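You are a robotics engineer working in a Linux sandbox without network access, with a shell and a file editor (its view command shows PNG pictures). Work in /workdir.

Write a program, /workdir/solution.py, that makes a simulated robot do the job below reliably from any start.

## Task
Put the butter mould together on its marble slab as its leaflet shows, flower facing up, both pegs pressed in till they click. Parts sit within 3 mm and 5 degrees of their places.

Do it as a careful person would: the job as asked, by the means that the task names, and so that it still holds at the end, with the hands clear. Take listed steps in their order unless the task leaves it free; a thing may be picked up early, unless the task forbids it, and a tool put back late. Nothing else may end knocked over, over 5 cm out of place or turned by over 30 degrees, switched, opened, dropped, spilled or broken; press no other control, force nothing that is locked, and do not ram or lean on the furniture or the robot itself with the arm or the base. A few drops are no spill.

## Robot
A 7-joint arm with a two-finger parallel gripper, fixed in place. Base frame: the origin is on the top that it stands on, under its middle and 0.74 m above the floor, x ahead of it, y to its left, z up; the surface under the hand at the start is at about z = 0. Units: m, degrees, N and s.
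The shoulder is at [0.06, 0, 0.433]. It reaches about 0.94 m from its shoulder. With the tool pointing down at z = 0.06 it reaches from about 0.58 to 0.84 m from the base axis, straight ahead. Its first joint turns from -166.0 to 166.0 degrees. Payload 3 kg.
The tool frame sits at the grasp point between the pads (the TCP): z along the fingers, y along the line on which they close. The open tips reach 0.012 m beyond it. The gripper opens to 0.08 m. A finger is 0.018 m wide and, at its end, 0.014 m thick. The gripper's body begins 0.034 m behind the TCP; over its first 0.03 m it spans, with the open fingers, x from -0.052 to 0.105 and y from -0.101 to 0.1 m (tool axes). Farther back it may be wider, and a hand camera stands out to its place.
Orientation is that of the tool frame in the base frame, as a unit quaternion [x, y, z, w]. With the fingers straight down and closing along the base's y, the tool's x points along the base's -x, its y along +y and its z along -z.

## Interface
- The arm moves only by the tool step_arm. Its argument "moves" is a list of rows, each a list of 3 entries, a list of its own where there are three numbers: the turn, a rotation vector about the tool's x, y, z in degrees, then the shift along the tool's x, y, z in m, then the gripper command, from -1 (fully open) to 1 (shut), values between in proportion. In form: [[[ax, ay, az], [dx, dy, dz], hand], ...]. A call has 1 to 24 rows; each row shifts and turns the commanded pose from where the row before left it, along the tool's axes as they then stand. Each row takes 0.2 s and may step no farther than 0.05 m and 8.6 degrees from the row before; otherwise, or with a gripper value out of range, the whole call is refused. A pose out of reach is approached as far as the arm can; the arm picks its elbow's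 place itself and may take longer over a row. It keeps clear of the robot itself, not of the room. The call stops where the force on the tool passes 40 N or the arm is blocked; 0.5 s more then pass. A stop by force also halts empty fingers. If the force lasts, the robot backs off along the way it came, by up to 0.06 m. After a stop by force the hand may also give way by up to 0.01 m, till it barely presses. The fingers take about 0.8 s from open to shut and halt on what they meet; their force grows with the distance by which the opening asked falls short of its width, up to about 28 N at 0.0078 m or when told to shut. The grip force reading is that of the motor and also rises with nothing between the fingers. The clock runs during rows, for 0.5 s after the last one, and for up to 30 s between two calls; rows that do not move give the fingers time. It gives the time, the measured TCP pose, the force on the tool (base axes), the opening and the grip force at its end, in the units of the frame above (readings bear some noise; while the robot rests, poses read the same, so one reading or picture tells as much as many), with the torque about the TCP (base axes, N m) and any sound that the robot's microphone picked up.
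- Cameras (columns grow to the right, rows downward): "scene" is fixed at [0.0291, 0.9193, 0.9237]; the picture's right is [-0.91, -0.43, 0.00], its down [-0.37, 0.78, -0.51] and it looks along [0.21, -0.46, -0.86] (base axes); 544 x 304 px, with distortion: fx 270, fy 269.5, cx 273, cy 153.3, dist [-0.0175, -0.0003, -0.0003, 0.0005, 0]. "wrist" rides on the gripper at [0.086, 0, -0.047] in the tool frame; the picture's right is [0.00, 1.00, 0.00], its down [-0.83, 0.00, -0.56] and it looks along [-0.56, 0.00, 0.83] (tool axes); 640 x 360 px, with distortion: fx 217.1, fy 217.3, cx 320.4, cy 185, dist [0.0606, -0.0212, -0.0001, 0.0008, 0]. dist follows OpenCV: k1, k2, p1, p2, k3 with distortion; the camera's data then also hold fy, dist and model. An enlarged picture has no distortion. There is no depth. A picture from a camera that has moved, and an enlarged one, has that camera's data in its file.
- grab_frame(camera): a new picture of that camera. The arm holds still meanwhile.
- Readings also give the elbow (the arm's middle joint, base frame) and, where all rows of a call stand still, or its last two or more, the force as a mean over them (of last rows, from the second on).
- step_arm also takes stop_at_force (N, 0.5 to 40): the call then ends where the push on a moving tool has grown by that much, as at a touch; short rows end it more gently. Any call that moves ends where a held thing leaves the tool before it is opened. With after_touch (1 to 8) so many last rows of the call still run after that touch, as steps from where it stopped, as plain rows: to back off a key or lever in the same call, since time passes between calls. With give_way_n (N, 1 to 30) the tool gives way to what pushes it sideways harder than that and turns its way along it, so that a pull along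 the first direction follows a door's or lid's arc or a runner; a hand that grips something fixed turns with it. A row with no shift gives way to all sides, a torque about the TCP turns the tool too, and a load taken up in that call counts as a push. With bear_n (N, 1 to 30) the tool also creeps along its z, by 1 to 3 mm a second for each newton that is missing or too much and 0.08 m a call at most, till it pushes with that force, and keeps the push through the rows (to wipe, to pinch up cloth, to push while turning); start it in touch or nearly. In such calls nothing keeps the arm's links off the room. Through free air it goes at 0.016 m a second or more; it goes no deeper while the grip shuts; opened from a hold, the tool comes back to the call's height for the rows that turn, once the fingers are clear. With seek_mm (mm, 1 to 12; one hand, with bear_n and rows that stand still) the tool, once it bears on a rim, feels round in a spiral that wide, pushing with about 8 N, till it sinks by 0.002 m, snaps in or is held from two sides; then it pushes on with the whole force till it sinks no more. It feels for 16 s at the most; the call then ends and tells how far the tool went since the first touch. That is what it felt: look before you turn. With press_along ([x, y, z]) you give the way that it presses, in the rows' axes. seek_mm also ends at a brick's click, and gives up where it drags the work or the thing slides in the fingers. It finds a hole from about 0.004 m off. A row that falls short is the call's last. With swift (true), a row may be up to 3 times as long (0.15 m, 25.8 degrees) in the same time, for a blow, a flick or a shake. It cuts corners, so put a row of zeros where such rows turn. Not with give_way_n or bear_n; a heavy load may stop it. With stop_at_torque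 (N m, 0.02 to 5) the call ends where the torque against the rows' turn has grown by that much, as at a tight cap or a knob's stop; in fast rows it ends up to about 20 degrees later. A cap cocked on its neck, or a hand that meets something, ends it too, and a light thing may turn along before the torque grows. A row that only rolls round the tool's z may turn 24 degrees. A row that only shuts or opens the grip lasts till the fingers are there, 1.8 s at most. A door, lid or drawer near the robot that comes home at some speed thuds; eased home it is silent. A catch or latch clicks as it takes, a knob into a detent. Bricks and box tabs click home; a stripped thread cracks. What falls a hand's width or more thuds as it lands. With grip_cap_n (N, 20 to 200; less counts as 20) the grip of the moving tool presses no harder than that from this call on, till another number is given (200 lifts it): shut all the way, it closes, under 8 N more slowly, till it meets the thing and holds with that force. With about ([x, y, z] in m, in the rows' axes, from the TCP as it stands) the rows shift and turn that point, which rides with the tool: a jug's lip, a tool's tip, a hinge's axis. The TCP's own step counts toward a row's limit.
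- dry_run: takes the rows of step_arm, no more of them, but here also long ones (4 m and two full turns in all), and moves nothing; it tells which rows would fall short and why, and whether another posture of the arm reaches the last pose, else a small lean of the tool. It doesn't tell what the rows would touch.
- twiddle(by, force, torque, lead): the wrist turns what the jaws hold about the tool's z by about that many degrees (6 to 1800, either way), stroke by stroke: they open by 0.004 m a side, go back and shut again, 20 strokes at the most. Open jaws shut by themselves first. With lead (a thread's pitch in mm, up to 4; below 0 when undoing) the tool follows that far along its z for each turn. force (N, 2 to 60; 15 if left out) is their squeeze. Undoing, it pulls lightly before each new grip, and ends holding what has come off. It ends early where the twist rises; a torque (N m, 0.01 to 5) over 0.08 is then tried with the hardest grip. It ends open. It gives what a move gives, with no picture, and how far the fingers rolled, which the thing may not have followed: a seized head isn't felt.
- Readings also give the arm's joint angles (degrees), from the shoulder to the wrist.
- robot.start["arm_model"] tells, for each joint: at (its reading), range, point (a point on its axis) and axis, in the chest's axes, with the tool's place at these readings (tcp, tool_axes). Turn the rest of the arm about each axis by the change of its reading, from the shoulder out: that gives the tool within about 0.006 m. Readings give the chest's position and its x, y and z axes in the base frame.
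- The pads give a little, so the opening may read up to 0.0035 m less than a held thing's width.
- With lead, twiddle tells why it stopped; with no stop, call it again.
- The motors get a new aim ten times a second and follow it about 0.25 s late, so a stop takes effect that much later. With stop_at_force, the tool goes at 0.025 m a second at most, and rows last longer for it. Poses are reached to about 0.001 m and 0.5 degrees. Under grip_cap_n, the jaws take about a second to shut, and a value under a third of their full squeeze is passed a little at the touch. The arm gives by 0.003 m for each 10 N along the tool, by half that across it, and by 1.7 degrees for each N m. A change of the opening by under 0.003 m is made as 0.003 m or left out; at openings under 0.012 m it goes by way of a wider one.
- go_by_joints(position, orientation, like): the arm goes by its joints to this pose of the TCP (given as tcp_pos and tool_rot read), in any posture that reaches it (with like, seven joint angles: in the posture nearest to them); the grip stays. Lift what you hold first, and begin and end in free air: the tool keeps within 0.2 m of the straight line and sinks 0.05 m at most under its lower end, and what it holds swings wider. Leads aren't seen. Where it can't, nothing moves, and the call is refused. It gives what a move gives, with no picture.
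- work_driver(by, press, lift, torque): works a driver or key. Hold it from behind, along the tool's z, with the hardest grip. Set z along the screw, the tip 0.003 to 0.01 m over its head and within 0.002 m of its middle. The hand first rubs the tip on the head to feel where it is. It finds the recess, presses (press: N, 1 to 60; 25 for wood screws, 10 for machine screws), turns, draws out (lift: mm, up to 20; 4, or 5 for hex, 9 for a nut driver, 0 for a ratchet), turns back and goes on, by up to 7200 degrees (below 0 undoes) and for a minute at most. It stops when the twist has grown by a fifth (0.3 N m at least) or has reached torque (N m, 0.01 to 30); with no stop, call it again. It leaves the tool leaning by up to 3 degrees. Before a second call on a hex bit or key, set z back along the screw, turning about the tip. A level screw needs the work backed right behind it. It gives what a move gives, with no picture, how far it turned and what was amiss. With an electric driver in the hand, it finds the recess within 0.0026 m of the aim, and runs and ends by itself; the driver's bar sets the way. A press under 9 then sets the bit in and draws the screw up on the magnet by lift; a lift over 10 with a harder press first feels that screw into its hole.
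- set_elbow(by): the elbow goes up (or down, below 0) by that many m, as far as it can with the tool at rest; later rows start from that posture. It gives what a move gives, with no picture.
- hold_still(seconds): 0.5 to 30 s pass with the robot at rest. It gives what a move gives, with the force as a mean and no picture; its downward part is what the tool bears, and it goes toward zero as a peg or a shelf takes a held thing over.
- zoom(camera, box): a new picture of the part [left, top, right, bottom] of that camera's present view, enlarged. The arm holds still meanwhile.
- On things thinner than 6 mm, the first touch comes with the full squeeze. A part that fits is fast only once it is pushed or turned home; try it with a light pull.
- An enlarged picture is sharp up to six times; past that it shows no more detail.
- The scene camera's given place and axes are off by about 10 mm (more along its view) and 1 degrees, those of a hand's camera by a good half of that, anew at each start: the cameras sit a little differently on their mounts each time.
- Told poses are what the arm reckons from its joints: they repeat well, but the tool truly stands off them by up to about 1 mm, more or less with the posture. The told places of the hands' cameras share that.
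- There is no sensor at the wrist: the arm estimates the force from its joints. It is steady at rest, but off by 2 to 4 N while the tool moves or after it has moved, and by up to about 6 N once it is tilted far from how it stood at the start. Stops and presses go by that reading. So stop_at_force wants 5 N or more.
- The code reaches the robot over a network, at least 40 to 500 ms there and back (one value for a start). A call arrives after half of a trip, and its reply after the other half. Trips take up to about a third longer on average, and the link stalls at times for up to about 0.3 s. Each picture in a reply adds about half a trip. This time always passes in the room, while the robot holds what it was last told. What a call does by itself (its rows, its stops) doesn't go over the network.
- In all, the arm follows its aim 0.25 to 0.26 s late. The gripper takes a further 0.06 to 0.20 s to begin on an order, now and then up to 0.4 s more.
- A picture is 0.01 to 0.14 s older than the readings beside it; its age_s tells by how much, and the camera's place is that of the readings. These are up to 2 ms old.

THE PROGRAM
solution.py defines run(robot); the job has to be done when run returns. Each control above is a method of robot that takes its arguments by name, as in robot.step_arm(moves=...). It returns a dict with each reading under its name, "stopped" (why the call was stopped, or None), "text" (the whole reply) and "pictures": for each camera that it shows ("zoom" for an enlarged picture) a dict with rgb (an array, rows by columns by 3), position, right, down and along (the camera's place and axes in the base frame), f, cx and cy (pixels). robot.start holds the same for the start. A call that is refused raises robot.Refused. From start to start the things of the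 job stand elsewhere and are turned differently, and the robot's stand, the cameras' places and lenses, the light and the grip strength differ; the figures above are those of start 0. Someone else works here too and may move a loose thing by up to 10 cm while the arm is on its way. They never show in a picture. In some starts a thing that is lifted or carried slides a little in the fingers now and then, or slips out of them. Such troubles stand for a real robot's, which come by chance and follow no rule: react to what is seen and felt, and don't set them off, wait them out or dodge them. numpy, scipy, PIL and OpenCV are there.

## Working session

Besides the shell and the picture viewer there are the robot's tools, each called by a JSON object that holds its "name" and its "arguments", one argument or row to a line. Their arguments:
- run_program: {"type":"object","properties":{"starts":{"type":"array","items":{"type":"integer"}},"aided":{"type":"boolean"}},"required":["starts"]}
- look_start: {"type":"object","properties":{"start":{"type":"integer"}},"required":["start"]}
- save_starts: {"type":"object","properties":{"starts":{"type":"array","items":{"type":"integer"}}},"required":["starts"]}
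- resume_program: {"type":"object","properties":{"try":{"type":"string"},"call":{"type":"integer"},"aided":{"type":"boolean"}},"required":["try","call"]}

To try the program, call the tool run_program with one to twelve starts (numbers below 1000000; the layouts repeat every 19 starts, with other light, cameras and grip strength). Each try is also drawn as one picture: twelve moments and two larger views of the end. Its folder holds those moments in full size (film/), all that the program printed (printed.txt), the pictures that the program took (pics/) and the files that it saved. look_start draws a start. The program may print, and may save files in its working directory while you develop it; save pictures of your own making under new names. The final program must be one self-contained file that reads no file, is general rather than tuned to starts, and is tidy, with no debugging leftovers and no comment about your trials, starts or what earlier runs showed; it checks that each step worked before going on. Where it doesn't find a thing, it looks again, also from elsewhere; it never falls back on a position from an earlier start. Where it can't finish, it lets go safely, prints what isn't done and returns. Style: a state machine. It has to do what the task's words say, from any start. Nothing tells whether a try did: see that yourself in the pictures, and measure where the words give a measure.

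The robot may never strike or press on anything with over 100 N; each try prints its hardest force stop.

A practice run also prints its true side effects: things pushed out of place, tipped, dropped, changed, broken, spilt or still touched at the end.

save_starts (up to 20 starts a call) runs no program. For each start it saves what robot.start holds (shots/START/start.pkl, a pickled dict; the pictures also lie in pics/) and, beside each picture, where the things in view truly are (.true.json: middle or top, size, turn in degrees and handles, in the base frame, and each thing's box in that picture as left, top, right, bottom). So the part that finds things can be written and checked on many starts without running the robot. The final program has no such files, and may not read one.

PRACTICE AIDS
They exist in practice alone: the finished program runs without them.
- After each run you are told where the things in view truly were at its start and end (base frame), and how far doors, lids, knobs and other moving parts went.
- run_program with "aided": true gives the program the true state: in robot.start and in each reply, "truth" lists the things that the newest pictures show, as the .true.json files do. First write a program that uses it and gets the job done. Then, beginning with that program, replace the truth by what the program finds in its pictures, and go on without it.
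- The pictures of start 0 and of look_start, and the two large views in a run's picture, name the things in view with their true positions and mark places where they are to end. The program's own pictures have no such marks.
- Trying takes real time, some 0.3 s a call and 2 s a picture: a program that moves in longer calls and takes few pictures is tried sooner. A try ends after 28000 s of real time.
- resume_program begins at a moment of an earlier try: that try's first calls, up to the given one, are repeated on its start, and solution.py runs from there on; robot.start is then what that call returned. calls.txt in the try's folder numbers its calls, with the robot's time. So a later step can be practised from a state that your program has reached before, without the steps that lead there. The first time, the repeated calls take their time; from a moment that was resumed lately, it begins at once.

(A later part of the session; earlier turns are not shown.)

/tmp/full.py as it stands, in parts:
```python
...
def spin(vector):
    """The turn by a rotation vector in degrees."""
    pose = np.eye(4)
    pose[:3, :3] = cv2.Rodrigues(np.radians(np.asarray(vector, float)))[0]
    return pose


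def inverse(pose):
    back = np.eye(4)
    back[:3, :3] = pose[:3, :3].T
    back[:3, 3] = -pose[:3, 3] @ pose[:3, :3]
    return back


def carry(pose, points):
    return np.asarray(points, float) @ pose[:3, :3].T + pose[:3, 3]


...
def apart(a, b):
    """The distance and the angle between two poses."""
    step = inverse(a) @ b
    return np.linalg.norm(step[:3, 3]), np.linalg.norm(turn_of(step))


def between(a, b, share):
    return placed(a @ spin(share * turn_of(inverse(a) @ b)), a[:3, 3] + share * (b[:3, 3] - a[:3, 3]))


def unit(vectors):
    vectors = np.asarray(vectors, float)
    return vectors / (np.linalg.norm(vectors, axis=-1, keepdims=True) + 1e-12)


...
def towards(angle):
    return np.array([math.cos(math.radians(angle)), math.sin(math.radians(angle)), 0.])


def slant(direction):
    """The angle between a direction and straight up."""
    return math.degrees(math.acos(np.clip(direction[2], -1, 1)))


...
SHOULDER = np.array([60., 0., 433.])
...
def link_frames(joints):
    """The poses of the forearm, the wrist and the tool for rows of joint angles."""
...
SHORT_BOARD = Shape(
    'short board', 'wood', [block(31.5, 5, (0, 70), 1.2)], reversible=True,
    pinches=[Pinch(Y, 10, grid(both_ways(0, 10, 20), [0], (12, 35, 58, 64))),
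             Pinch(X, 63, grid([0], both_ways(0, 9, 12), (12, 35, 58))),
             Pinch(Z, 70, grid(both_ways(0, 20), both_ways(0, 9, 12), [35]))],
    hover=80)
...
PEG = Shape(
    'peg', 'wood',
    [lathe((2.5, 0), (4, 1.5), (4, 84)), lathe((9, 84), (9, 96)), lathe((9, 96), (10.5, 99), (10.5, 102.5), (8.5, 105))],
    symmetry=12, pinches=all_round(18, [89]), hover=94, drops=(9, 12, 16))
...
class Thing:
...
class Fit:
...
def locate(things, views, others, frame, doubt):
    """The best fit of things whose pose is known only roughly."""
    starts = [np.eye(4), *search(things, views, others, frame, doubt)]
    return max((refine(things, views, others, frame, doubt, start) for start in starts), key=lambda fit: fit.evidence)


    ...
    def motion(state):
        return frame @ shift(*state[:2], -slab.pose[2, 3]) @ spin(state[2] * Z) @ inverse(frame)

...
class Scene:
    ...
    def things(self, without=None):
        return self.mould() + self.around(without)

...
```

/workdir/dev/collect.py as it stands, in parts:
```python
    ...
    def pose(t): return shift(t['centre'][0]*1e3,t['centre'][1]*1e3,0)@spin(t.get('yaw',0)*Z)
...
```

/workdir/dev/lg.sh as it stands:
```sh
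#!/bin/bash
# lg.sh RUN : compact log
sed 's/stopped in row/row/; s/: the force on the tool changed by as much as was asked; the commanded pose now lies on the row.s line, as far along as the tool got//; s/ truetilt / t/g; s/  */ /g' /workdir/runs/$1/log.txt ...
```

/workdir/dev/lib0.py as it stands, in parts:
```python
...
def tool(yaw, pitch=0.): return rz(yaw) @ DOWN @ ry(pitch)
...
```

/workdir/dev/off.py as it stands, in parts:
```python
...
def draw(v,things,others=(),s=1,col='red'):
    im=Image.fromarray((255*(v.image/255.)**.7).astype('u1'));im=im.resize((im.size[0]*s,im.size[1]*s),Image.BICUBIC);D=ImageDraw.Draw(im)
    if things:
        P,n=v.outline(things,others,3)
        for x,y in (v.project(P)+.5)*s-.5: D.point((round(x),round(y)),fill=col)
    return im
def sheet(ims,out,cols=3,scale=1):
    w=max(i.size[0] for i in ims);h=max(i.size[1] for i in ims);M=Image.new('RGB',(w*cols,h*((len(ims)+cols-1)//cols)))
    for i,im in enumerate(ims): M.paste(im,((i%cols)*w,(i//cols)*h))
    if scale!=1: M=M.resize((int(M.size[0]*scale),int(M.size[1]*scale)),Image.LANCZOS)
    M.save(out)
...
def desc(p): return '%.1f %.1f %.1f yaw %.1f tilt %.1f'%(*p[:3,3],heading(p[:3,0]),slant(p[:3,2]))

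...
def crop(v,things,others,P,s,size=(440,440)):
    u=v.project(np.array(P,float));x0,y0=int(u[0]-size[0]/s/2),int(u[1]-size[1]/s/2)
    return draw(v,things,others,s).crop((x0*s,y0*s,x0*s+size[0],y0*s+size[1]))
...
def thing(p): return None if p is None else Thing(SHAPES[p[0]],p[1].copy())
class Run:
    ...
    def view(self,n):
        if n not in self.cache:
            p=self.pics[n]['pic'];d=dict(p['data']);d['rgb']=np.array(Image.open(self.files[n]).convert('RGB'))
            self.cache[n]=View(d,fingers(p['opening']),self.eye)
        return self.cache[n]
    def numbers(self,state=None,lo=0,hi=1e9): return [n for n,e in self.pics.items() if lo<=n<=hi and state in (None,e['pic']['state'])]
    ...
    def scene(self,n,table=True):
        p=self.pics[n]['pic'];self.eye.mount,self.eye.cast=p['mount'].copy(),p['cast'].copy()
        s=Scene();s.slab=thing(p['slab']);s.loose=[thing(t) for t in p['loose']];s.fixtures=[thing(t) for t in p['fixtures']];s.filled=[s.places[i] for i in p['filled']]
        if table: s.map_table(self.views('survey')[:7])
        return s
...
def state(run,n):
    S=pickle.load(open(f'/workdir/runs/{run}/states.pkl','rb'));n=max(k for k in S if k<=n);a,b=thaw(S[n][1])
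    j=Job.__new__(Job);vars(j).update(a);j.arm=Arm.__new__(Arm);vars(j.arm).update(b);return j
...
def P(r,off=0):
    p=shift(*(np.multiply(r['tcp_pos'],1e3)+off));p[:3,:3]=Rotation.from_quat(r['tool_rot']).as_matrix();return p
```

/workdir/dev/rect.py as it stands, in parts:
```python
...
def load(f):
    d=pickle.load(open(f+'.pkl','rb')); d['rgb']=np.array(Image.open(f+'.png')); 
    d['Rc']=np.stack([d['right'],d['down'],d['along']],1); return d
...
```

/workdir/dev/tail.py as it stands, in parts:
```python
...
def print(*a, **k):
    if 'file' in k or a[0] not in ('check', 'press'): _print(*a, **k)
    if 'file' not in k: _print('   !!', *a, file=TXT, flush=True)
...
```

```bash
cd /workdir/dev; cat > k4.py <<'E'
from off import *
rows=pickle.load(open('/tmp/rows.pkl','rb'))
def seg(a,b,n=12): return np.linspace(a,b,n)
def d(A,B): return np.linalg.norm(A[:,None]-B,axis=2).min()
out=[]
seen=[]
for name,n,bad,other,q,w in rows:
    F,W,T=(f[0] for f in link_frames(q[None]))
    r=np.linalg.norm((T[:3,3]-SHOULDER)[:2])
    if r>260 or (other and not bad): continue
    if any(np.abs(q-s).max()<5 and b==bad for s,b in seen): continue
    seen.append((q,bad))
    ax=towards(q[0]+90);sh=seg(SHOULDER-70*ax,SHOULDER+70*ax);col=seg(SHOULDER*(1,1,0)+100*Z,SHOULDER,30)
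    l7=carry(T,seg((0,0,-100),(0,0,-215)));l6=carry(W,seg((0,0,0),(-88,0,0)));hand=carry(T,seg((0,-75,-65),(0,75,-65)));cam=carry(T,[(90,0,-55)])
    fa=carry(F,seg((0,80,0),(0,70,-120)));fb=carry(F,seg((0,0,-150),(0,0,-300)))
    out.append((bad,name,n,q,[d(a,b) for a in (l7,hand,cam,fa,fb) for b in (sh,col)]))
print('l7/sh l7/col hand/sh hand/col cam/sh cam/col fa/sh fa/col fb/sh fb/col')
for b,name,n,q,v in out:
    if b: print('BAD',name[4:],n,np.round(v).astype(int))
G=np.array([v for b,_,_,_,v in out if not b]);print(len(G));print(np.sort(G,0)[:6].round().astype(int))
E
python k4.py
```

```text
l7/sh l7/col hand/sh hand/col cam/sh cam/col fa/sh fa/col fb/sh fb/col
BAD start7 49 [202 203 291 129 355 231 197 176 241 255]
BAD start15 184 [193 190 241 126 285 173 241 274 184 217]
BAD start15 187 [199 190 246 126 282 173 250 275 192 218]
BAD start15 215 [127 189 189 126 233 173 225 287 189 249]
BAD start15 218 [195 185 245 125 273 172 258 275 199 220]
BAD start15 233 [130 185 194 125 241 172 227 284 191 249]
BAD start15 240 [206 193 250 128 318 243 276 296 217 242]
BAD start15 359 [125 190 186 173 178 115 220 284 202 255]
BAD start15 390 [133 190 163 173 160 115 228 286 209 252]
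BAD start15 421 [123 187 175 157 185 126 184 224 200 250]
BAD start15 481 [125 190 170 135 205 156 215 281 204 257]
BAD start15 548 [123 187 190 159 265 269 219 283 200 249]
BAD start15 616 [125 190 165 115 231 202 215 281 204 258]
BAD start15 630 [128 190 161 115 230 202 219 283 206 256]
BAD start15 672 [129 197 195 197 161 107 228 293 192 248]
BAD start15 682 [122 189 164 115 234 217 182 228 199 252]
BAD start15 742 [124 193 200 198 271 290 222 286 183 237]
BAD start15 747 [123 190 189 174 265 276 219 285 200 253]
BAD start15 809 [124 191 173 137 254 254 175 221 198 251]
BAD start15 815 [124 191 180 137 258 253 193 243 202 258]
BAD start15 873 [123 190 190 160 266 269 220 285 200 253]
BAD start15 903 [125 191 195 160 269 270 216 281 204 258]
BAD start18 212 [132 193 219 181 197 136 223 285 209 258]
BAD start18 269 [121 178 195 178 267 268 195 226 202 246]
BAD start18 340 [121 178 162 123 237 240 197 232 202 249]
BAD start5 52 [250 205 312 131 335 211 196 205 263 269]
159
[[121 158 135 114 157 113 129 127 161 214]
 [121 160 139 115 162 113 131 131 175 214]
 [122 160 139 115 162 114 133 144 177 216]
 [122 173 140 115 162 115 138 148 179 216]
 [123 174 144 115 172 125 145 149 179 218]
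 [123 178 147 115 173 126 146 151 180 218]]
```

```bash
cd /workdir/dev; cat > k5.py <<'E'
from off import *
K='out of reach, approached as far as the arm can';M=[]
for d in sorted(glob.glob('/workdir/runs/02[34]*_*')):
    L=pickle.load(open(d+'/log.pkl','rb'));prev=None
    for e in L:
        r=e['reply']
        if 'joint angles' not in r: continue
        q=np.array(r['joint angles'])
        if prev is not None and e['call']=='step_arm' and K not in r and not r['stopped']:
            a,b=link_frames(np.array([prev,q]))[2];far,ang=apart(a,b)
            if far>12: M.append((d[14:],e['n'],prev,q,len(e['args']['moves']),far,ang))
        prev=q
pickle.dump(M,open('/tmp/M.pkl','wb'));print(len(M))
def jac(q):
    T=link_frames(np.vstack([q,q+.01*np.eye(7)]))[2]
    return T[0],np.array([np.concatenate([(t[:3,3]-T[0,:3,3])/1e3,Rotation.from_matrix(t[:3,:3]@T[0,:3,:3].T).as_rotvec()]) for t in T[1:]]).T/np.radians(.01)
def sim(q,goal,n):
    a=link_frames(q[None])[2][0];q=q.copy()
    for i in range(n):
        g=between(a,goal,(i+1)/n)
        for _ in range(3):
            T,J=jac(q);e=np.concatenate([(g[:3,3]-T[:3,3])/1e3,Rotation.from_matrix(g[:3,:3]@T[:3,:3].T).as_rotvec()])
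            q+=np.degrees(J.T@np.linalg.solve(J@J.T+1e-6*np.eye(6),e))
    return q,np.linalg.svd(J)[2][-1]
out=[]
for name,n,p,q,rows,far,ang in M:
    s,nv=sim(p,link_frames(q[None])[2][0],8);out.append((np.abs(s-q).max(),name,n,p,q,s,rows,far,nv))
E=np.array([o[0] for o in out]);print(np.quantile(E,[.5,.75,.9,.95,.99]))
pickle.dump(out,open('/tmp/out.pkl','wb'))
for o in sorted(out,key=lambda o:-o[0])[:200:8]: print(o[1][4:],o[2],o[6],round(o[7]),*(x.round().astype(int) for x in (o[3],o[4]-o[3],o[5]-o[3])))
E
python k5.py
```

```text
853
[ 0.29  0.72  3.17 10.3  63.83]
start18 335 18 209 [ 10 -15  -8 173 -53 -13 -82] [ -57    6   56   -9 -112   -9    5] [  20  -44  -58   17  -22   68 -120]
start16 190 6 65 [-81  24  28 158 -90  12 -99] [  2 -25  18  15  91  -5 -69] [-63 -22  75  15  68  -4 -53]
start15 870 12 107 [ 39 -11 -50 161 127 -23  88] [ 12   1 -14   3  28   1 -90] [ 27 -18 -22   9  -4 -10 -51]
start10 309 18 231 [-27  22  -5 158  74   2  60] [   6  -42    1   11  -26   15 -105] [ -10  -42   18    9  -16   20 -111]
start15 468 8 17 [ -93  -16   58  166 -148  -26  101] [ -2   8   6  -2 -12   6  16] [-8  5 10 -1 -2  5  3]
start15 320 6 65 [ -39   20    6  162 -136    3   60] [ 70 -10 -66   2  -3 -17   8] [ 77  -8 -76   4   6 -18  -3]
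start15 288 5 41 [-31  11  30 169 117  -5  18] [-54   1  46  -4  24 -13 -33] [-58   3  52  -3  17 -14 -24]
start14 284 5 21 [  46    1    8  161    0   18 -121] [ 6  5 -6 -1  2 -2 -1] [ 0  5  0 -1 -1 -2  0]
start15 410 7 201 [  26  -16  -40  164  160  -31 -128] [ 11  -6 -18 -15 -18  14 -13] [ 10  -5 -18 -16 -13  15 -18]
start14 228 13 65 [ -48    7   31  166  -24    9 -112] [ 31  17 -37 -10 -39 -11  35] [ 34  17 -39  -9 -35 -12  32]
start15 435 3 25 [ -94   -8   64  164 -160  -20  117] [  7  -8 -11   1   9  -7 -12] [ 10  -7 -13   1   6  -7  -8]
start15 291 7 173 [-105   12   93  164  150  -21  -26] [-13  34  -3 -17 -28  -9 -31] [-12  32  -3 -17 -24  -7 -34]
start16 123 24 72 [-59  10  40 164 -48  10  72] [ 17  18 -22 -13 -43  -1  37] [ 19  18 -24 -13 -43  -2  37]
start9 123 24 70 [ -64    7   35  169  -46    6 -111] [ 18  20 -23 -16 -54   0  48] [ 20  20 -25 -16 -55  -1  49]
start2 130 2 39 [  72   75    8   65   -7   10 -187] [ 0 -6 -1  6  2  1 -1] [ 0 -6  0  5  0  1  1]
start3 220 3 44 [ -51   18   32  161  -68   10 -117] [-41 -14  51   8  45   0 -34] [-41 -14  51   9  47   0 -35]
start9 104 6 65 [ -56   28   13  157 -124    7   43] [ 11 -21 -12  16  50  -7 -49] [ 13 -21 -13  17  51  -7 -50]
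start15 729 8 18 [ -86  -12   56  164 -157  -24   54] [-10   6  13  -1  -7   5   9] [-11   5  13  -1  -6   5   8]
start13 54 4 80 [-105   47   28  160   43  -30   11] [  7 -25   1   8  11  17  -1] [  6 -25   1   8  12  17  -2]
start3 148 6 65 [-41  24   1 164 -36   2  35] [-24 -17  30   5  24  13 -18] [-25 -16  31   5  23  13 -17]
start0 203 2 30 [  90   38    2  132   -6   10 -175] [ 0 -5  0  2  1  3 -1] [-1 -5  1  2  0  3  0]
start2 61 6 65 [ 65  50   0 106  -7  34 -18] [ 1 -8  0  2  2  6 -1] [ 0 -8  0  2  0  6  0]
start6 106 13 65 [  66   53   11   85  -12   44 -188] [ 0  8  0 -4 -2 -4  1] [ 1  8 -1 -4 -1 -4  0]
start3 49 1 20 [-115   22   16  167  -73    0  -71] [ 11   6 -11  -7 -20  -3  20] [ 10   6 -10  -7 -20  -3  20]
start16 248 6 61 [  3  18  -1 161  25   1  -8] [ 16 -15 -21   4 -20  11  15] [ 17 -15 -21   4 -19  11  15]
```

```bash
cd /workdir/dev; cat > k6.py <<'E'
from off import *
import re
A=[];R=[]
for d in sorted(glob.glob('/workdir/runs/02[1234]*_*')):
    try: L=pickle.load(open(d+'/log.pkl','rb'))
    except Exception: continue
    prev=None
    for e in L:
        r=e['reply']
        if 'joint angles' not in r: continue
        q=np.array(r['joint angles'])
        if prev is not None and e['call']=='go_by_joints': A.append((d[14:],e['n'],prev,np.array(e['args']['like']),q))
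        prev=q
    for l in open(d+'/log.txt'):
        if 'REFUSED' in l and 'go_by' in l:
            v=re.findall(r'\[([^\]]*)\]',l)
            if len(v)==2: R.append((d[14:],l.split()[0],*[np.array(x.split(),float) for x in v],None))
pickle.dump((A,R),open('/tmp/AR.pkl','wb'));print(len(A),len(R))
def feat(p,q):
    Q=np.linspace(p,q,15);F,W,T=link_frames(Q);P=T[:,:3,3];u=unit(P[-1]-P[0])
    dev=np.linalg.norm((P-P[0])-((P-P[0])@u)[:,None]*u,axis=1).max();sink=min(P[0,2],P[-1,2])-P[:,2].min()
    tilt=np.degrees(np.arccos(-T[:,2,2]))
    ang=max(apart(t,between(T[0],T[-1],i/14))[1] for i,t in enumerate(T))
    return 'len %3.0f dev %3.0f sink %3.0f tilt %2.0f %2.0f %2.0f ang %2.0f z %3.0f r %3.0f'%(np.linalg.norm(P[-1]-P[0]),dev,sink,tilt[0],tilt.max(),tilt[-1],ang,P[-1,2],np.linalg.norm((P[-1]-SHOULDER)[:2]))
for n,k,p,q,_ in R[::2][:32]: print('R',p.astype(int),q.astype(int),feat(p,q))
B=[a for a in A if abs(a[3][4])>70]
for n,k,p,q,_ in B[::3][:28]: print('A',p.round().astype(int),q.round().astype(int),feat(p,q))
E
python k6.py | sed 's/  */ /g'
```

```text
2002 47
R [-24 22 31 147 51 -1 -81] [ -65 12 60 156 105 -11 -148] len 190 dev 22 sink 0 tilt 18 19 15 ang 4 z 193 r 348
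R [ -91 -22 92 174 90 19 -127] [-83 14 74 165 130 -17 -4] len 49 dev 14 sink 0 tilt 6 12 1 ang 10 z 175 r 207
R [-105 12 93 164 150 -21 -26] [-72 1 44 161 84 18 -3] len 176 dev 23 sink 17 tilt 2 25 25 ang 6 z 197 r 358
R [-100 41 61 128 164 -33 -129] [ -47 28 44 140 101 -33 -136] len 88 dev 43 sink 15 tilt 27 27 17 ang 4 z 184 r 415
R [-34 5 -21 160 50 -1 -49] [ 13 -5 -45 163 98 -12 -80] len 115 dev 18 sink 0 tilt 16 22 20 ang 3 z 237 r 343
R [ 26 -16 -40 164 160 -31 -128] [ 7 -13 -22 161 103 -1 -91] len 199 dev 29 sink 3 tilt 1 31 31 ang 6 z 279 r 380
R [-60 -16 29 159 -85 -24 43] [ -99 -14 64 166 -147 -23 100] len 276 dev 26 sink 0 tilt 39 39 1 ang 2 z 217 r 189
R [ 30 -14 -44 165 86 -24 -41] [ 57 -14 -67 166 148 -23 -82] len 207 dev 21 sink 0 tilt 29 29 1 ang 1 z 214 r 185
R [ 28 -16 -51 168 30 11 -125] [ 40 -15 -57 167 89 -6 -59] len 65 dev 14 sink 0 tilt 22 25 22 ang 0 z 228 r 332
R [-51 -10 20 161 -80 17 -54] [ -88 -9 41 160 -133 -22 -84] len 113 dev 13 sink 0 tilt 32 32 15 ang 3 z 249 r 284
R [-30 -12 9 169 62 -15 -42] [ 59 -14 -68 166 146 -24 -50] len 239 dev 19 sink 0 tilt 33 33 1 ang 8 z 215 r 185
R [ 42 -10 -54 166 149 -16 -67] [ 4 -10 -31 164 83 20 -21] len 160 dev 18 sink 1 tilt 6 33 33 ang 8 z 239 r 364
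R [ 55 -44 -88 129 164 -33 -136] [ 60 -14 -70 165 148 -25 -142] len 273 dev 47 sink 0 tilt 40 40 2 ang 3 z 217 r 186
R [ 8 -10 -31 161 79 18 26] [ 56 -14 -65 166 146 -23 40] len 207 dev 22 sink 1 tilt 33 33 1 ang 7 z 216 r 190
R [ 38 -20 -48 165 151 -32 64] [ 0 -14 -25 161 82 14 39] len 220 dev 25 sink 3 tilt 0 36 36 ang 8 z 287 r 404
R [-69 -19 37 157 -84 -25 -16] [-102 -14 67 166 -146 -24 10] len 297 dev 30 sink 0 tilt 41 41 1 ang 1 z 216 r 186
R [ 39 -11 -50 161 127 -23 88] [ 56 -14 -66 166 147 -23 8] len 111 dev 3 sink 0 tilt 15 15 1 ang 2 z 215 r 188
R [ 32 13 -26 166 -49 -10 10] [ 46 5 -54 167 -105 -14 62] len 77 dev 8 sink 0 tilt 9 11 11 ang 1 z 189 r 269
R [ 43 -1 -52 169 115 -13 -124] [ 111 -10 -89 166 144 -18 -158] len 176 dev 22 sink 0 tilt 13 13 1 ang 2 z 192 r 187
R [-82 -24 16 160 -61 17 37] [ -76 -19 40 164 -104 -3 -3] len 289 dev 40 sink 0 tilt 40 41 31 ang 1 z 269 r 355
R [ -1 -15 -9 166 78 20 42] [ 24 -14 -18 166 139 -18 68] len 119 dev 16 sink 0 tilt 33 33 15 ang 4 z 248 r 250
R [ 5 -15 2 167 9 -22 -26] [-40 -15 39 166 -79 -23 -54] len 172 dev 43 sink 0 tilt 50 50 32 ang 3 z 298 r 380
R [ -47 -8 48 164 -165 -21 -77] [ -68 -15 65 167 -148 -23 -98] len 12 dev 2 sink 0 tilt 1 2 2 ang 0 z 214 r 178
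R [-73 13 58 166 -29 9 -89] [-114 9 86 170 -43 13 -114] len 80 dev 5 sink 0 tilt 7 7 0 ang 1 z 176 r 302
A [ 42 4 -6 153 39 29 -32] [ 21 12 -2 159 77 21 -27] len 166 dev 12 sink 0 tilt 18 21 20 ang 1 z 136 r 324
A [ 31 7 13 153 -47 24 -47] [ 4 13 18 165 -94 11 -99] len 162 dev 21 sink 0 tilt 16 17 8 ang 3 z 130 r 266
A [ 3 30 2 160 88 -1 -90] [ 4 18 -4 165 112 0 -97] len 55 dev 4 sink 0 tilt 10 10 3 ang 0 z 115 r 212
A [ -52 25 22 164 -128 12 6] [ -37 7 17 165 -104 21 8] len 104 dev 8 sink 0 tilt 1 22 22 ang 1 z 145 r 285
A [ 12 33 33 142 119 -20 10] [ 20 30 30 140 76 -4 -51] len 143 dev 16 sink 1 tilt 0 17 17 ang 2 z 117 r 453
A [ 61 32 -18 157 126 11 -82] [ 57 2 -13 167 121 0 -82] len 108 dev 6 sink 0 tilt 1 11 11 ang 1 z 172 r 254
A [ 52 31 -21 159 128 14 -95] [ 44 9 -7 167 124 19 -56] len 122 dev 7 sink 0 tilt 1 21 21 ang 1 z 130 r 247
A [-52 4 -8 160 84 30 56] [-56 14 -4 163 136 10 96] len 141 dev 18 sink 0 tilt 32 32 13 ang 1 z 122 r 243
A [-51 10 -6 162 128 12 93] [-76 -5 3 159 77 40 61] len 144 dev 21 sink 0 tilt 18 41 41 ang 3 z 244 r 384
A [ -96 21 15 160 -128 13 -20] [ -97 16 16 161 -127 7 -16] len 26 dev 0 sink 0 tilt 9 9 8 ang 0 z 125 r 256
A [ 14 2 -1 144 21 8 -31] [ -6 15 1 166 74 0 -32] len 393 dev 46 sink 0 tilt 26 26 0 ang 4 z 127 r 278
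A [-98 -5 12 167 27 21 -42] [ -76 2 30 167 83 6 -115] len 166 dev 23 sink 0 tilt 9 13 13 ang 3 z 177 r 308
A [-62 10 52 164 144 -11 -35] [-63 12 56 166 135 -13 -6] len 8 dev 0 sink 0 tilt 2 2 2 ang 0 z 161 r 189
A [ 76 -31 -93 130 164 -33 -184] [ 41 -28 -62 137 102 -31 -127] len 238 dev 27 sink 0 tilt 27 45 45 ang 3 z 438 r 503
A [ 8 -16 -27 165 23 -27 -1] [ 33 -15 -47 165 86 -25 -42] len 181 dev 23 sink 0 tilt 54 54 29 ang 2 z 286 r 365
A [-19 -12 6 162 -24 54 -26] [-54 -10 23 161 -79 16 -55] len 117 dev 11 sink 0 tilt 30 32 32 ang 4 z 264 r 396
A [-60 -16 30 165 -89 -26 7] [ -95 -17 59 165 -147 -27 43] len 207 dev 19 sink 0 tilt 34 34 1 ang 1 z 232 r 196
A [ 53 -41 -76 122 164 -33 -117] [ 22 -35 -47 131 102 -31 -92] len 224 dev 30 sink 0 tilt 45 59 59 ang 1 z 565 r 517
A [-36 -10 -7 160 19 57 21] [ -2 -10 -25 160 76 18 52] len 123 dev 14 sink 0 tilt 30 32 32 ang 5 z 266 r 404
A [ -48 4 8 150 -74 28 -186] [ -95 24 7 158 -123 4 -190] len 291 dev 55 sink 0 tilt 31 31 0 ang 6 z 94 r 238
A [ -8 5 -9 166 -52 21 -58] [ -3 16 -28 166 -87 -7 -104] len 53 dev 11 sink 0 tilt 18 18 0 ang 1 z 129 r 252
A [ -66 5 -18 166 -112 14 -195] [-104 23 1 158 -135 1 -190] len 81 dev 9 sink 0 tilt 21 21 0 ang 2 z 101 r 221
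A [-16 -5 -5 167 -85 -2 -45] [-22 15 -5 165 -95 -1 -56] len 129 dev 6 sink 0 tilt 18 18 0 ang 1 z 127 r 251
A [ -2 -1 -3 167 142 -2 88] [ -6 15 4 163 134 -1 100] len 65 dev 2 sink 0 tilt 13 13 0 ang 0 z 127 r 204
A [ -8 8 -13 170 -117 -2 61] [-57 8 -6 168 -71 -4 20] len 218 dev 31 sink 0 tilt 0 6 6 ang 1 z 160 r 296
A [-70 19 -12 172 58 -7 -66] [ -3 11 -41 167 104 -8 -111] len 165 dev 26 sink 0 tilt 12 15 15 ang 3 z 180 r 273
A [-42 4 56 169 158 -9 3] [-33 7 19 167 108 -3 35] len 154 dev 9 sink 0 tilt 0 5 5 ang 1 z 155 r 247
A [ -44 -18 42 166 -156 -30 -89] [ -14 -16 14 165 -109 -2 -54] len 168 dev 18 sink 2 tilt 1 29 29 ang 4 z 268 r 342
```

```bash
cd /workdir; dev/lg.sh 024_start13 200 | sed -n '/^CHOOSE/,$p' | grep -v 'long board\|short board' | head -50; grep -c . runs/024_start13/log.txt; grep -h "slip\|left the tool" runs/02[1-4]_*/log.txt | grep -v '!!' | cut -c1-260 | sed 's/stopped in row/row/; s/the commanded pose.*heard/heard/'
```

```text
CHOOSE #44 t=102 real=440
 plan flower print cost 4.2 hold [-46. 0. 17.5] tilt 0 w 54 drop 2 seat q [-80. 41. -1. 164. 0. -25. 54.] [-36. 38. 1. 165. 2. -23. 100.]
APPROACH #44 t=102 real=441
 flower print 132.9 -236.7 8.2 yaw 44.9 tilt 0.4 [err [ 0.9 -1.8 0.2] -0 t0]
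GRIP #50 t=142 real=537
 width 53.3 q [-105. 47. 28. 160. 43. -30. 11.]
BRING #53 t=149 real=554
 #55 go_by_joints stopped=the held thing left the tool; the commanded pose is now the measured one heard=None f=[-0.1, 0.6, -1.8] tcp=[ 162.6 -299.3 148. ] w=0.0 q=[-82. 11. 22. 169. 43. -8. 27.]
 !! bring: the part slipped out of the fingers
CHOOSE #55 t=152 real=566
SEARCH #55 t=152 real=567
 flower print 138.1 -282.9 6.9 yaw 66.3 tilt 2.2 [err [-1.1 -0.9 -9.1] -1 t19]
 yoke 78.4 -319.3 8.4 yaw 134.6 tilt 0.9 [err [ 1.3 -0.5 0.4] -0 t0]
 yoke 31.4 -381.1 4.9 yaw 68.4 tilt 4.8 [err [ 0.1 -1.3 0.9] 0 t5]
 peg 106.0 -418.0 8.3 yaw 0.5 tilt 0.3 [err [ 0.2 -1. 0.8] 0 t0]
 peg 141.8 -382.6 8.3 yaw 0.8 tilt 0.0 [err [ 0.8 -0.6 0.8] 0 t0]
 plunger 200.2 -304.4 7.9 yaw 44.2 tilt 0.1 [err [ 0.2 -1.3 -0.1] 0 t0]
CHOOSE #62 t=162 real=626
 !! choose: there is no way to bring the flower print to its place
CHOOSE #62 t=162 real=630
SEARCH #62 t=162 real=630
 flower print 140.1 -283.3 17.4 yaw 67.3 tilt 10.3 [err [-0. -0.8 1.3] 0 t19]
 yoke 31.3 -380.9 4.6 yaw 68.4 tilt 4.7 [err [-0. -1. 0.5] 0 t5]
 yoke 78.3 -319.2 8.1 yaw 134.6 tilt 0.9 [err [ 1.2 -0.3 0.1] -0 t0]
 peg 106.1 -417.9 8.1 yaw -0.3 tilt 0.2 [err [ 0.3 -0.9 0.6] 0 t0]
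 peg 141.8 -382.5 7.9 yaw 0.3 tilt 0.1 [err [ 0.7 -0.6 0.4] 0 t0]
 plunger 200.1 -304.2 7.6 yaw 44.3 tilt 0.1 [err [ 0.2 -1.3 -0.4] 0 t0]
CHOOSE #69 t=204 real=748
 plan flower print cost 4.8 hold [46. 0. 19.5] tilt 10 w 54 drop 0 seat q [-50. 35. -9. 151. 143. 18. 92.] [-18. 37. 0. 161. 1. -18. -62.]
APPROACH #69 t=204 real=748
 !! approach: the flower print has shifted
CHOOSE #75 t=242 real=824
 !! choose: there is no way to bring the flower print to its place
CHOOSE #75 t=242 real=828
SEARCH #75 t=242 real=828
 flower print 137.6 -281.8 15.3 yaw 66.3 tilt 0.9 [err [-1.4 0.1 -0.7] -1 t19]
 yoke 78.0 -319.2 7.6 yaw 134.5 tilt 0.7 [err [ 1. -0.4 -0.4] -0 t0]
 yoke 31.1 -381.0 4.1 yaw 68.3 tilt 5.0 [err [-0.2 -1.2 0.1] 0 t5]
 peg 106.1 -417.7 7.6 yaw 0.3 tilt 0.3 [err [ 0.3 -0.9 0.1] 0 t0]
 peg 141.6 -382.4 7.4 yaw -0.1 tilt 0.2 [err [ 0.8 -0.6 -0.1] 0 t0]
 plunger 200.3 -304.4 7.3 yaw 44.2 tilt 0.1 [err [ 0.3 -1.4 -0.7] 0 t0]
CHOOSE #83 t=260 real=903
 plan flower print cost 4.7 hold [46. 0. 19.5] tilt 9 w 54 drop 0 seat q [ -89. 36. 10. 151. -141. 17. -6.] [ 2. 36. -7. 158. 24. -8. -70.]
APPROACH #83 t=260 real=903
 !! approach: the flower print is not where it was
CHOOSE #88 t=295 real=983
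SEARCH #88 t=295 real=983
 flower print 138.7 -282.5 13.6 yaw -112.8 tilt 3.0 [err [ 0. -0.6 -2.4] 0 t19]
 yoke 31.1 -381.1 4.1 yaw 68.4 tilt 4.5 [err [-0.2 -1.1 0.1] 0 t5]
 yoke 78.0 -319.3 7.8 yaw 134.5 tilt 0.4 [err [ 0.9 -0.4 -0.2] -0 t0]
166
   #95 step_arm stopped=row 2: the held thing left the tool; heard=None f=[-0.8, 0.0, -0.6] tcp=[369.1 530.6 104.4] w=0.0 q=[  44.   44.   15.  110.  -21.   29. -192.]
   #147 go_by_joints stopped=the held thing left the tool; heard=None f=[1.9, 1.5, 1.9] tcp=[248.7 680.3 138.7] w=0.0 q=[74. 50.  1. 89. -2. 39. 12.]
   #55 go_by_joints stopped=the held thing left the tool; heard=None f=[-0.1, 0.6, -1.8] tcp=[ 162.6 -299.3  148. ] w=0.0 q=[-82.  11.  22. 169.  43.  -8.  27.]
   #52 step_arm stopped=row 4: the held thing left the tool; heard=None f=[0.3, 1.1, -1.9] tcp=[ 133.  -220.2  106.7] w=10.6 q=[ -86.   22.   -2.  158. -130.   -1. -186.]
   #96 step_arm stopped=row 2: the held thing left the tool; heard=None f=[0.0, 0.3, -1.4] tcp=[526.7  88.3 113.8] w=0.0 q=[ 11.  27.   0. 139.  -1.  13. -33.]
   #181 step_arm stopped=row 2: the held thing left the tool; heard=None f=[1.1, -0.3, -1.8] tcp=[523.  169.5  95.9] w=0.0 q=[ 22.  36.   0. 122. -12.  42. -13.]
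   #75 step_arm stopped=row 2: the held thing left the tool; heard=None f=[-2.2, 1.7, -0.5] tcp=[281.6 649.5 114.9] w=0.0 q=[ 69.  50.   2.  92.  -2.  38. -15.]
```

View /workdir/runs/024_start13/film.png

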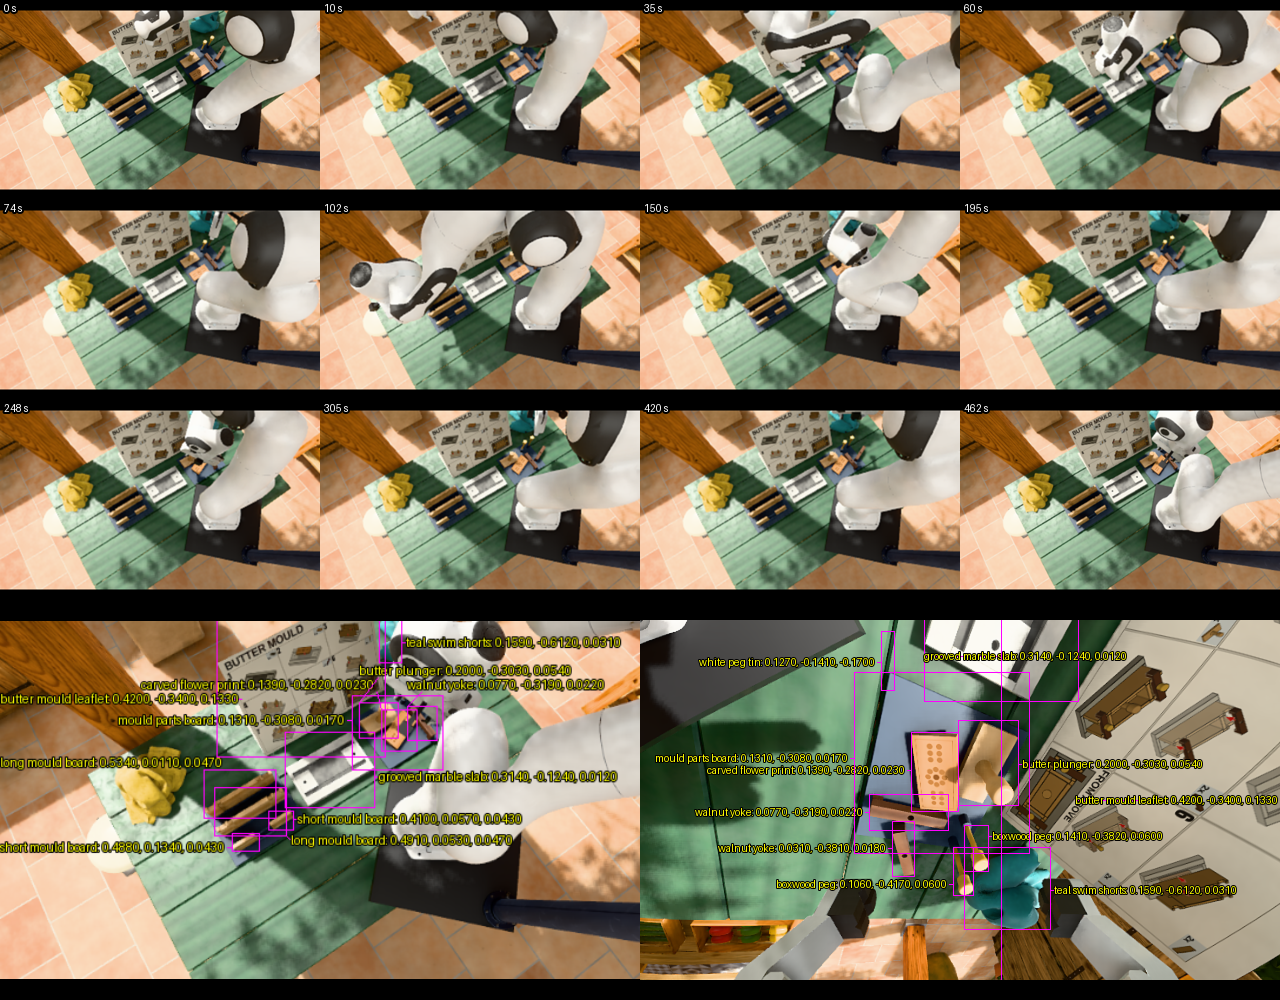

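```bash
cd /workdir/dev; cat > w1.py <<'E'
from off import *
ims=[]
R=Run('024_start18');
for n in (274,277,308):
    sc=R.scene(n,False);v=R.view(n);h=thing(R.pics[n]['pic']['held'][0])
    j=state('024_start18',n)
    ims.append(draw(v,[],[],1))
    print(n,v.size,v.focal)
R=Run('024_start5');print(R.numbers('search'))
for n in R.numbers('search')[:3]:
    sc=R.scene(R.numbers('approach')[0],False);v=R.view(n)
    ims.append(draw(v,[t for t in sc.loose if t.shape is SHORT_BOARD],[],1))
print([(desc(t.pose)) for t in sc.loose if t.shape is SHORT_BOARD])
sheet(ims,'/tmp/a.png',3,.75)
E
python w1.py; ../dev/lg.sh 024_start5 | grep -n 'SEARCH\|short' | head
```

```text
274 [640 358] [341.2 341.2]
277 [640 358] [341.2 341.2]
308 [640 358] [337. 337.]
[31, 33, 36, 38, 41, 43, 68, 71, 73, 75, 78, 80, 82, 85, 87, 89, 92, 95, 97, 100, 103, 105, 108, 111]
['235.5 386.7 8.8 yaw 89.9 tilt 0.4', '235.6 496.1 8.4 yaw 89.6 tilt 0.7']
8:SEARCH #29 t=76 real=269
15:SEARCH #36 t=92 real=372
19: short board 235.5 386.7 8.8 yaw 89.9 tilt 0.4 [err [-2.3 -0.3 0.8] -0 t0]
20: short board 235.6 496.1 8.4 yaw 89.6 tilt 0.7 [err [-2. -0.7 0.4] -0 t0]
45:SEARCH #64 t=187 real=633
49: short board 56.5 -133.2 8.1 yaw -179.9 tilt 2.1 [err [-181.7 -521.5 0. ] -90 t0]
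50: short board 235.5 386.7 8.8 yaw 89.9 tilt 0.4 [err [-2.3 -0.3 0.8] -0 t0]
59:SEARCH #73 t=204 real=702
63: short board 56.5 -133.2 8.1 yaw -179.9 tilt 2.1 [err [-181.7 -521.5 0. ] -90 t0]
64: short board 235.5 386.7 8.8 yaw 89.9 tilt 0.4 [err [-2.3 -0.3 0.8] -0 t0]
```

View /tmp/a.png

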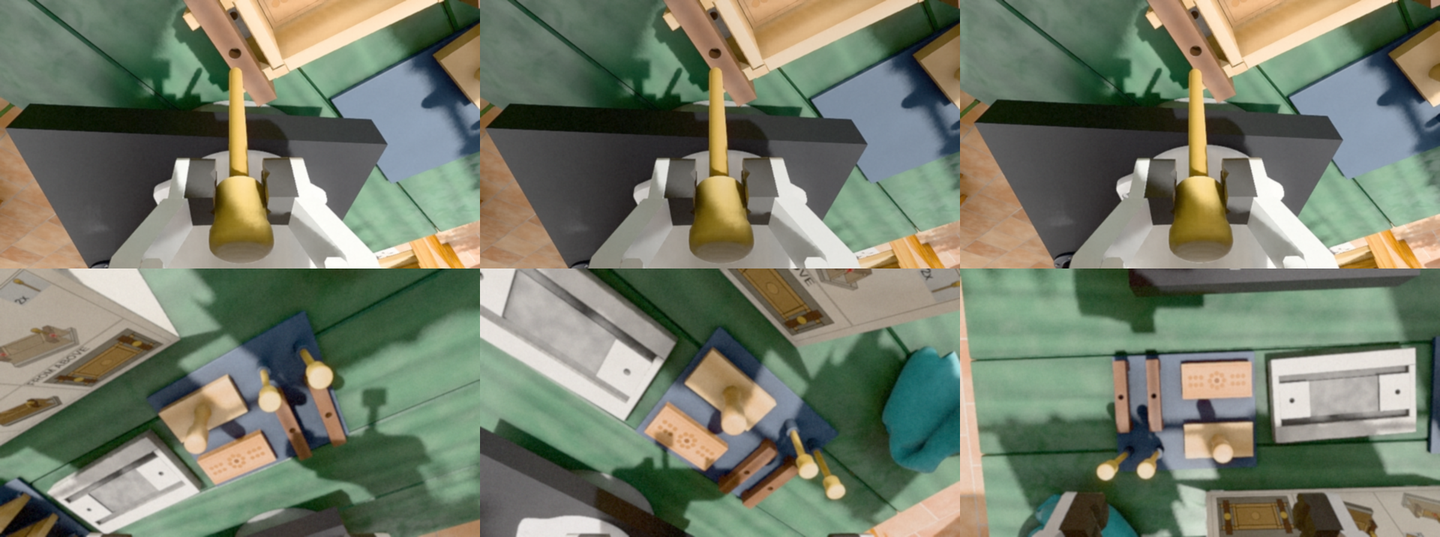

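```bash
cd /workdir/dev; cat > w2.py <<'E'
from off import *
import full
def cases():
    for name in sorted(os.listdir('/workdir/data')):
        R=Run(name);N=[n for n in R.numbers('align') if R.pics[n]['pic']['held'] and R.pics[n]['pic']['held'][0][0]=='peg']
        for a,b in list(zip(N[::2],N[1::2]))[:14]:
            yield name,R,a,b
def variant(k):
    PEG.pitch=.8
    PEG.points,PEG.along,PEG.sharp,PEG.normals,PEG.rank=[x.copy() for x in base]
    if k:
        tip=np.flatnonzero(PEG.points[:,2]<1.7);idx=np.concatenate([np.arange(len(PEG.points))]+[tip]*(k-1))
        PEG.rank[tip]=0
        PEG.points,PEG.along,PEG.sharp,PEG.normals,PEG.rank=[x[idx] for x in (PEG.points,PEG.along,PEG.sharp,PEG.normals,PEG.rank)]
base=[PEG.points,PEG.along,PEG.sharp,PEG.normals,PEG.rank]
last=None
for name,R,a,b in cases():
    sc=R.scene(b,False);V=[R.view(a),R.view(b)];p=R.pics[b]['pic'];part=thing(p['held'][0]);tool=V[1].tool
    part.pose=tool@inverse(p['tool'])@part.pose
    s=''
    for k in (0,1,2):
        variant(k);out=[]
        for d in (0,3.5,-3.5):
            t=Thing(PEG,tool@spin(d*Y)@inverse(tool)@part.pose)
            f=locate([t],V,sc.things(),tool,np.array((3,1,3,.7,4,.7)));h=inverse(tool)@f.motion@t.pose
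            out.append(carry(h,[0,0,0])@(np.array([1,0,0]) if 0 else unit(np.cross(Y,(inverse(tool)@part.pose)[:3,2]))*1))
        if k==0 and (last is None or last[0]!=name or b-last[1]>25): ref=np.median(out);print(name,'tilt %.0f'%slant(-tool[:3,2]))
        s+=' | '+' '.join('%4.1f'%(o-ref) for o in out)
    last=(name,b);print('  ',b,s)
E
python w2.py 2>&1 | head -120
```

```text
024_start0 tilt 1
   266  |  0.0 -0.0  0.1 |  0.2  0.2  0.2 |  0.2  0.2  0.2
   269  | -0.6 -3.1 -0.5 | -7.4 -7.4 -0.6 | -7.4 -7.4 -7.5
   289  | -0.5 -0.5  0.8 | -0.5 -0.5 -0.5 | -0.5 -0.5 -0.5
   292  |  1.4 -1.5  2.4 | -1.4 -1.4 -1.4 | -1.5 -1.4 -1.5
   295  | -4.5 -4.4 -4.4 | -4.5 -4.5 -4.5 | -4.5 -4.4 -4.5
   298  | -1.5 -1.5 -1.5 | -1.5 -1.5 -1.6 | -1.5 -1.5 -1.5
024_start11 tilt 0
   200  |  0.0 -2.9  0.0 |  0.4  0.4  0.5 |  0.5  0.5  0.5
   203  | -0.3 -6.3 -0.2 | -6.4 -6.4 -6.4 | -6.4 -6.4 -6.4
   223  |  1.4  1.4  1.4 |  1.4  1.4  1.4 |  1.4  1.4  1.4
   226  |  0.5  0.5  0.5 |  0.5  0.5  0.5 |  0.5 -4.7 -4.6
024_start15 tilt 0
   333  |  0.0 -0.5  0.0 | -0.2 -0.2 -0.0 | -0.1 -0.0 -0.1
   336  | -1.2 -1.3 -1.2 | -1.2 -1.2 -1.2 | -1.2 -1.2 -1.2
   358  | -0.4 -0.4 -0.2 |  0.3 -0.2  0.1 | -0.1 -0.1  0.2
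   361  | -0.4 -3.9 -0.3 | -0.3 -0.3 -0.2 | -0.2 -0.3  1.0
   364  | -0.4 -3.9  0.8 | -0.2 -4.0  0.9 | -0.2 -4.1  1.0
   367  | -0.4 -4.0 -0.3 |  0.5 -0.3  0.9 | -0.0 -4.2  1.2
   370  | -0.4 -3.9 -2.2 | -0.3 -0.3 -0.0 |  0.7 -0.3  0.6
   375  | -0.2 -0.2 -0.1 | -0.2 -0.2 -0.1 | -0.2 -0.2 -0.1
   378  | -0.2 -0.2 -0.1 | -0.1 -0.1 -0.1 | -0.1 -0.1 -0.1
   381  | -0.2 -2.8 -0.2 | -0.2 -0.2 -0.2 | -0.2 -0.2 -0.2
   384  | -0.3 -3.0 -0.2 | -0.3 -0.3 -0.3 | -0.3 -0.3 -0.3
   387  | -0.3 -0.4 -0.2 | -0.3 -0.3 -0.3 | -0.3 -0.3 -0.3
   392  | -0.6 -0.7 -0.6 | -0.5 -0.5 -0.5 | -0.5 -0.5 -0.5
   395  | -1.1 -0.1  0.6 | -0.1 -0.2 -0.1 | -0.1 -0.1 -0.1
024_start16 tilt 0
   202  |  0.0 -0.0  0.0 |  0.0  0.0  0.1 |  0.1  0.1  0.1
   205  | -6.1 -6.1 -6.0 | -0.6 -0.6 -0.6 | -0.6 -0.6 -0.6
   208  | -0.3 -1.0  3.9 | -1.3  1.4  4.0 |  4.1 -7.3  4.1
   212  |  3.0 -3.7 -1.6 |  3.1  3.1  3.1 | -1.8  3.1  3.1
   215  | -6.5 -6.5 -6.4 | -6.6 -6.6 -6.5 | -0.5 -0.5 -0.5
   218  | -1.0  1.4 -1.0 |  4.4  1.1  4.4 |  4.4 -7.9  4.4
   222  |  3.9  3.9  3.9 |  3.9  3.9  3.9 |  3.9 -6.3  3.9
   225  | -6.5 -6.7 -6.3 | -6.8 -6.9 -6.8 | -7.1 -7.1 -1.0
   228  | -2.3  1.2  1.3 |  4.0  1.1  4.0 |  4.0  4.0  4.0
   241  |  5.0  4.9  5.0 |  5.1  5.1  5.1 |  5.1  5.1  5.1
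   244  | -0.7 -6.1 -6.1 | -6.3 -6.3 -6.3 | -6.3 -6.3 -6.3
   265  | -4.4 -4.9 -4.3 | -4.2 -4.2 -4.2 | -4.2 -4.2 -4.2
   268  | -4.9 -7.8 -6.0 | -4.8 -4.8 -4.8 | -4.8 -4.8 -4.8
024_start18 tilt 10
   239  |  0.0 -3.1  0.0 |  0.1  0.1  0.1 |  0.1  0.1  0.1
   242  | -0.4 -0.4 -0.3 | -0.3 -0.3 -0.3 | -0.2 -0.3 -0.2
024_start18 tilt 0
   268  |  0.0 -6.0  0.1 |  0.2 -6.9  0.6 |  0.2  0.6  0.6
   271  | -0.1 -6.9 -0.0 |  0.1 -7.4  0.2 |  0.2  0.2  0.2
   274  |  0.4 -5.3  0.5 | -7.0 -6.9  0.7 |  0.7  0.7  0.7
   277  | -5.4 -4.6  0.4 |  0.6 -7.0  0.6 |  0.6 -7.1  0.6
   280  |  0.3 -1.7  2.9 | -2.1 -2.1  5.5 | -2.1  5.5  5.5
   285  |  1.5 -1.4  1.6 |  4.8 -5.2 -8.9 | -8.9 -5.3 -8.9
   288  | -2.0 -3.7 -1.7 | -10.4 -5.0  3.2 | -10.5 -6.8 -10.5
   291  | -0.1 -2.0 -0.1 | -8.8 -5.1 -8.8 | -8.8 -5.2 -8.8
   294  | -0.4 -2.6 -0.3 | -9.0 -5.1 -9.0 | -9.1 -5.4 -9.1
   297  | -0.3 -1.3 -0.2 | -9.0 -5.1 -8.9 | -9.0 -5.3 -9.0
   302  | -1.1 -1.5 -0.5 | -0.4 -2.3  3.4 |  3.4 -4.7  3.4
   305  |  1.3  0.4  2.2 |  5.4 -3.3  5.4 |  5.4  5.4  5.4
024_start2 tilt 0
   193  |  0.0 -3.0  0.9 |  0.1  0.1  0.2 |  0.1  0.1  0.2
   196  | -1.4 -1.5 -1.4 | -1.5 -1.5 -1.5 | -1.5 -6.4 -6.4
   216  | -0.0 -0.2  0.3 |  0.0 -0.0  0.0 | -0.0  0.1 -0.0
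   219  | -1.5 -1.5 -1.4 | -1.5 -1.4 -0.2 | -1.4 -6.9 -1.5
024_start3 tilt 0
   207  |  3.8 -0.3  0.0 |  3.9  4.0  4.1 |  4.0  3.9  4.0
   210  |  3.8  3.8  3.8 |  3.8  3.8  3.8 |  3.8  3.8  3.8
   232  |  3.1  2.1  3.1 |  3.2  3.2  3.2 |  3.2  3.2  3.2
   235  |  2.9  2.8  2.9 |  2.9  2.9  2.9 |  2.9  2.9  2.9
024_start4 tilt 0
   276  |  0.0 -0.1  0.3 |  0.3  0.3  0.4 |  0.4  0.4  0.4
   279  |  0.8  0.7  0.8 |  0.8  0.8  0.8 |  0.9  0.9  0.9
   298  | -4.9 -6.5 -4.9 | -4.9 -4.9 -4.9 | -4.9 -4.9 -4.9
   301  | -4.4 -4.4 -4.4 | -4.4 -4.4 -3.4 | -4.4 -3.2 -4.4
024_start8 tilt 0
   215  |  0.0 -0.6  3.0 |  2.8  2.8  2.9 |  2.9  2.9  2.9
   218  |  5.8  5.7  5.8 |  5.7  5.7  5.7 |  5.7  5.7  5.7
   221  |  2.9 -1.4  3.0 |  2.9 -1.5 -1.5 | -1.5 -1.6 -1.5
   240  |  2.0 -0.6  2.0 |  2.3  2.3  2.3 |  2.4  2.4  2.4
   243  |  4.1  4.0  4.1 |  4.2  4.2  4.2 |  4.2  4.2  4.2
```

```bash
cd /workdir/dev; cat > w3.py <<'E'
from off import *
ims=[]
for name,ns in (('0',(266,269,295)),('11',(200,203,226)),('16',(202,205,208,215,222,244)),('18',(242,274,288,305)),('2',(193,196)),('8',(215,218,221)),('4',(279,298)),('3',(207,))):
    R=Run('024_start'+name)
    for n in ns:
        R.scene(n,False);v=R.view(n);p=R.pics[n]['pic'];part=thing(p['held'][0]);part.pose=v.tool@inverse(p['tool'])@part.pose
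        im=crop(v,[part],[],part.pose[:3,3],4,(200,240));ImageDraw.Draw(im).text((2,2),name+' '+str(n),fill='white');ims.append(im)
sheet(ims,'/tmp/a.png',8)
E
python w3.py
```

```text
(no output)
```

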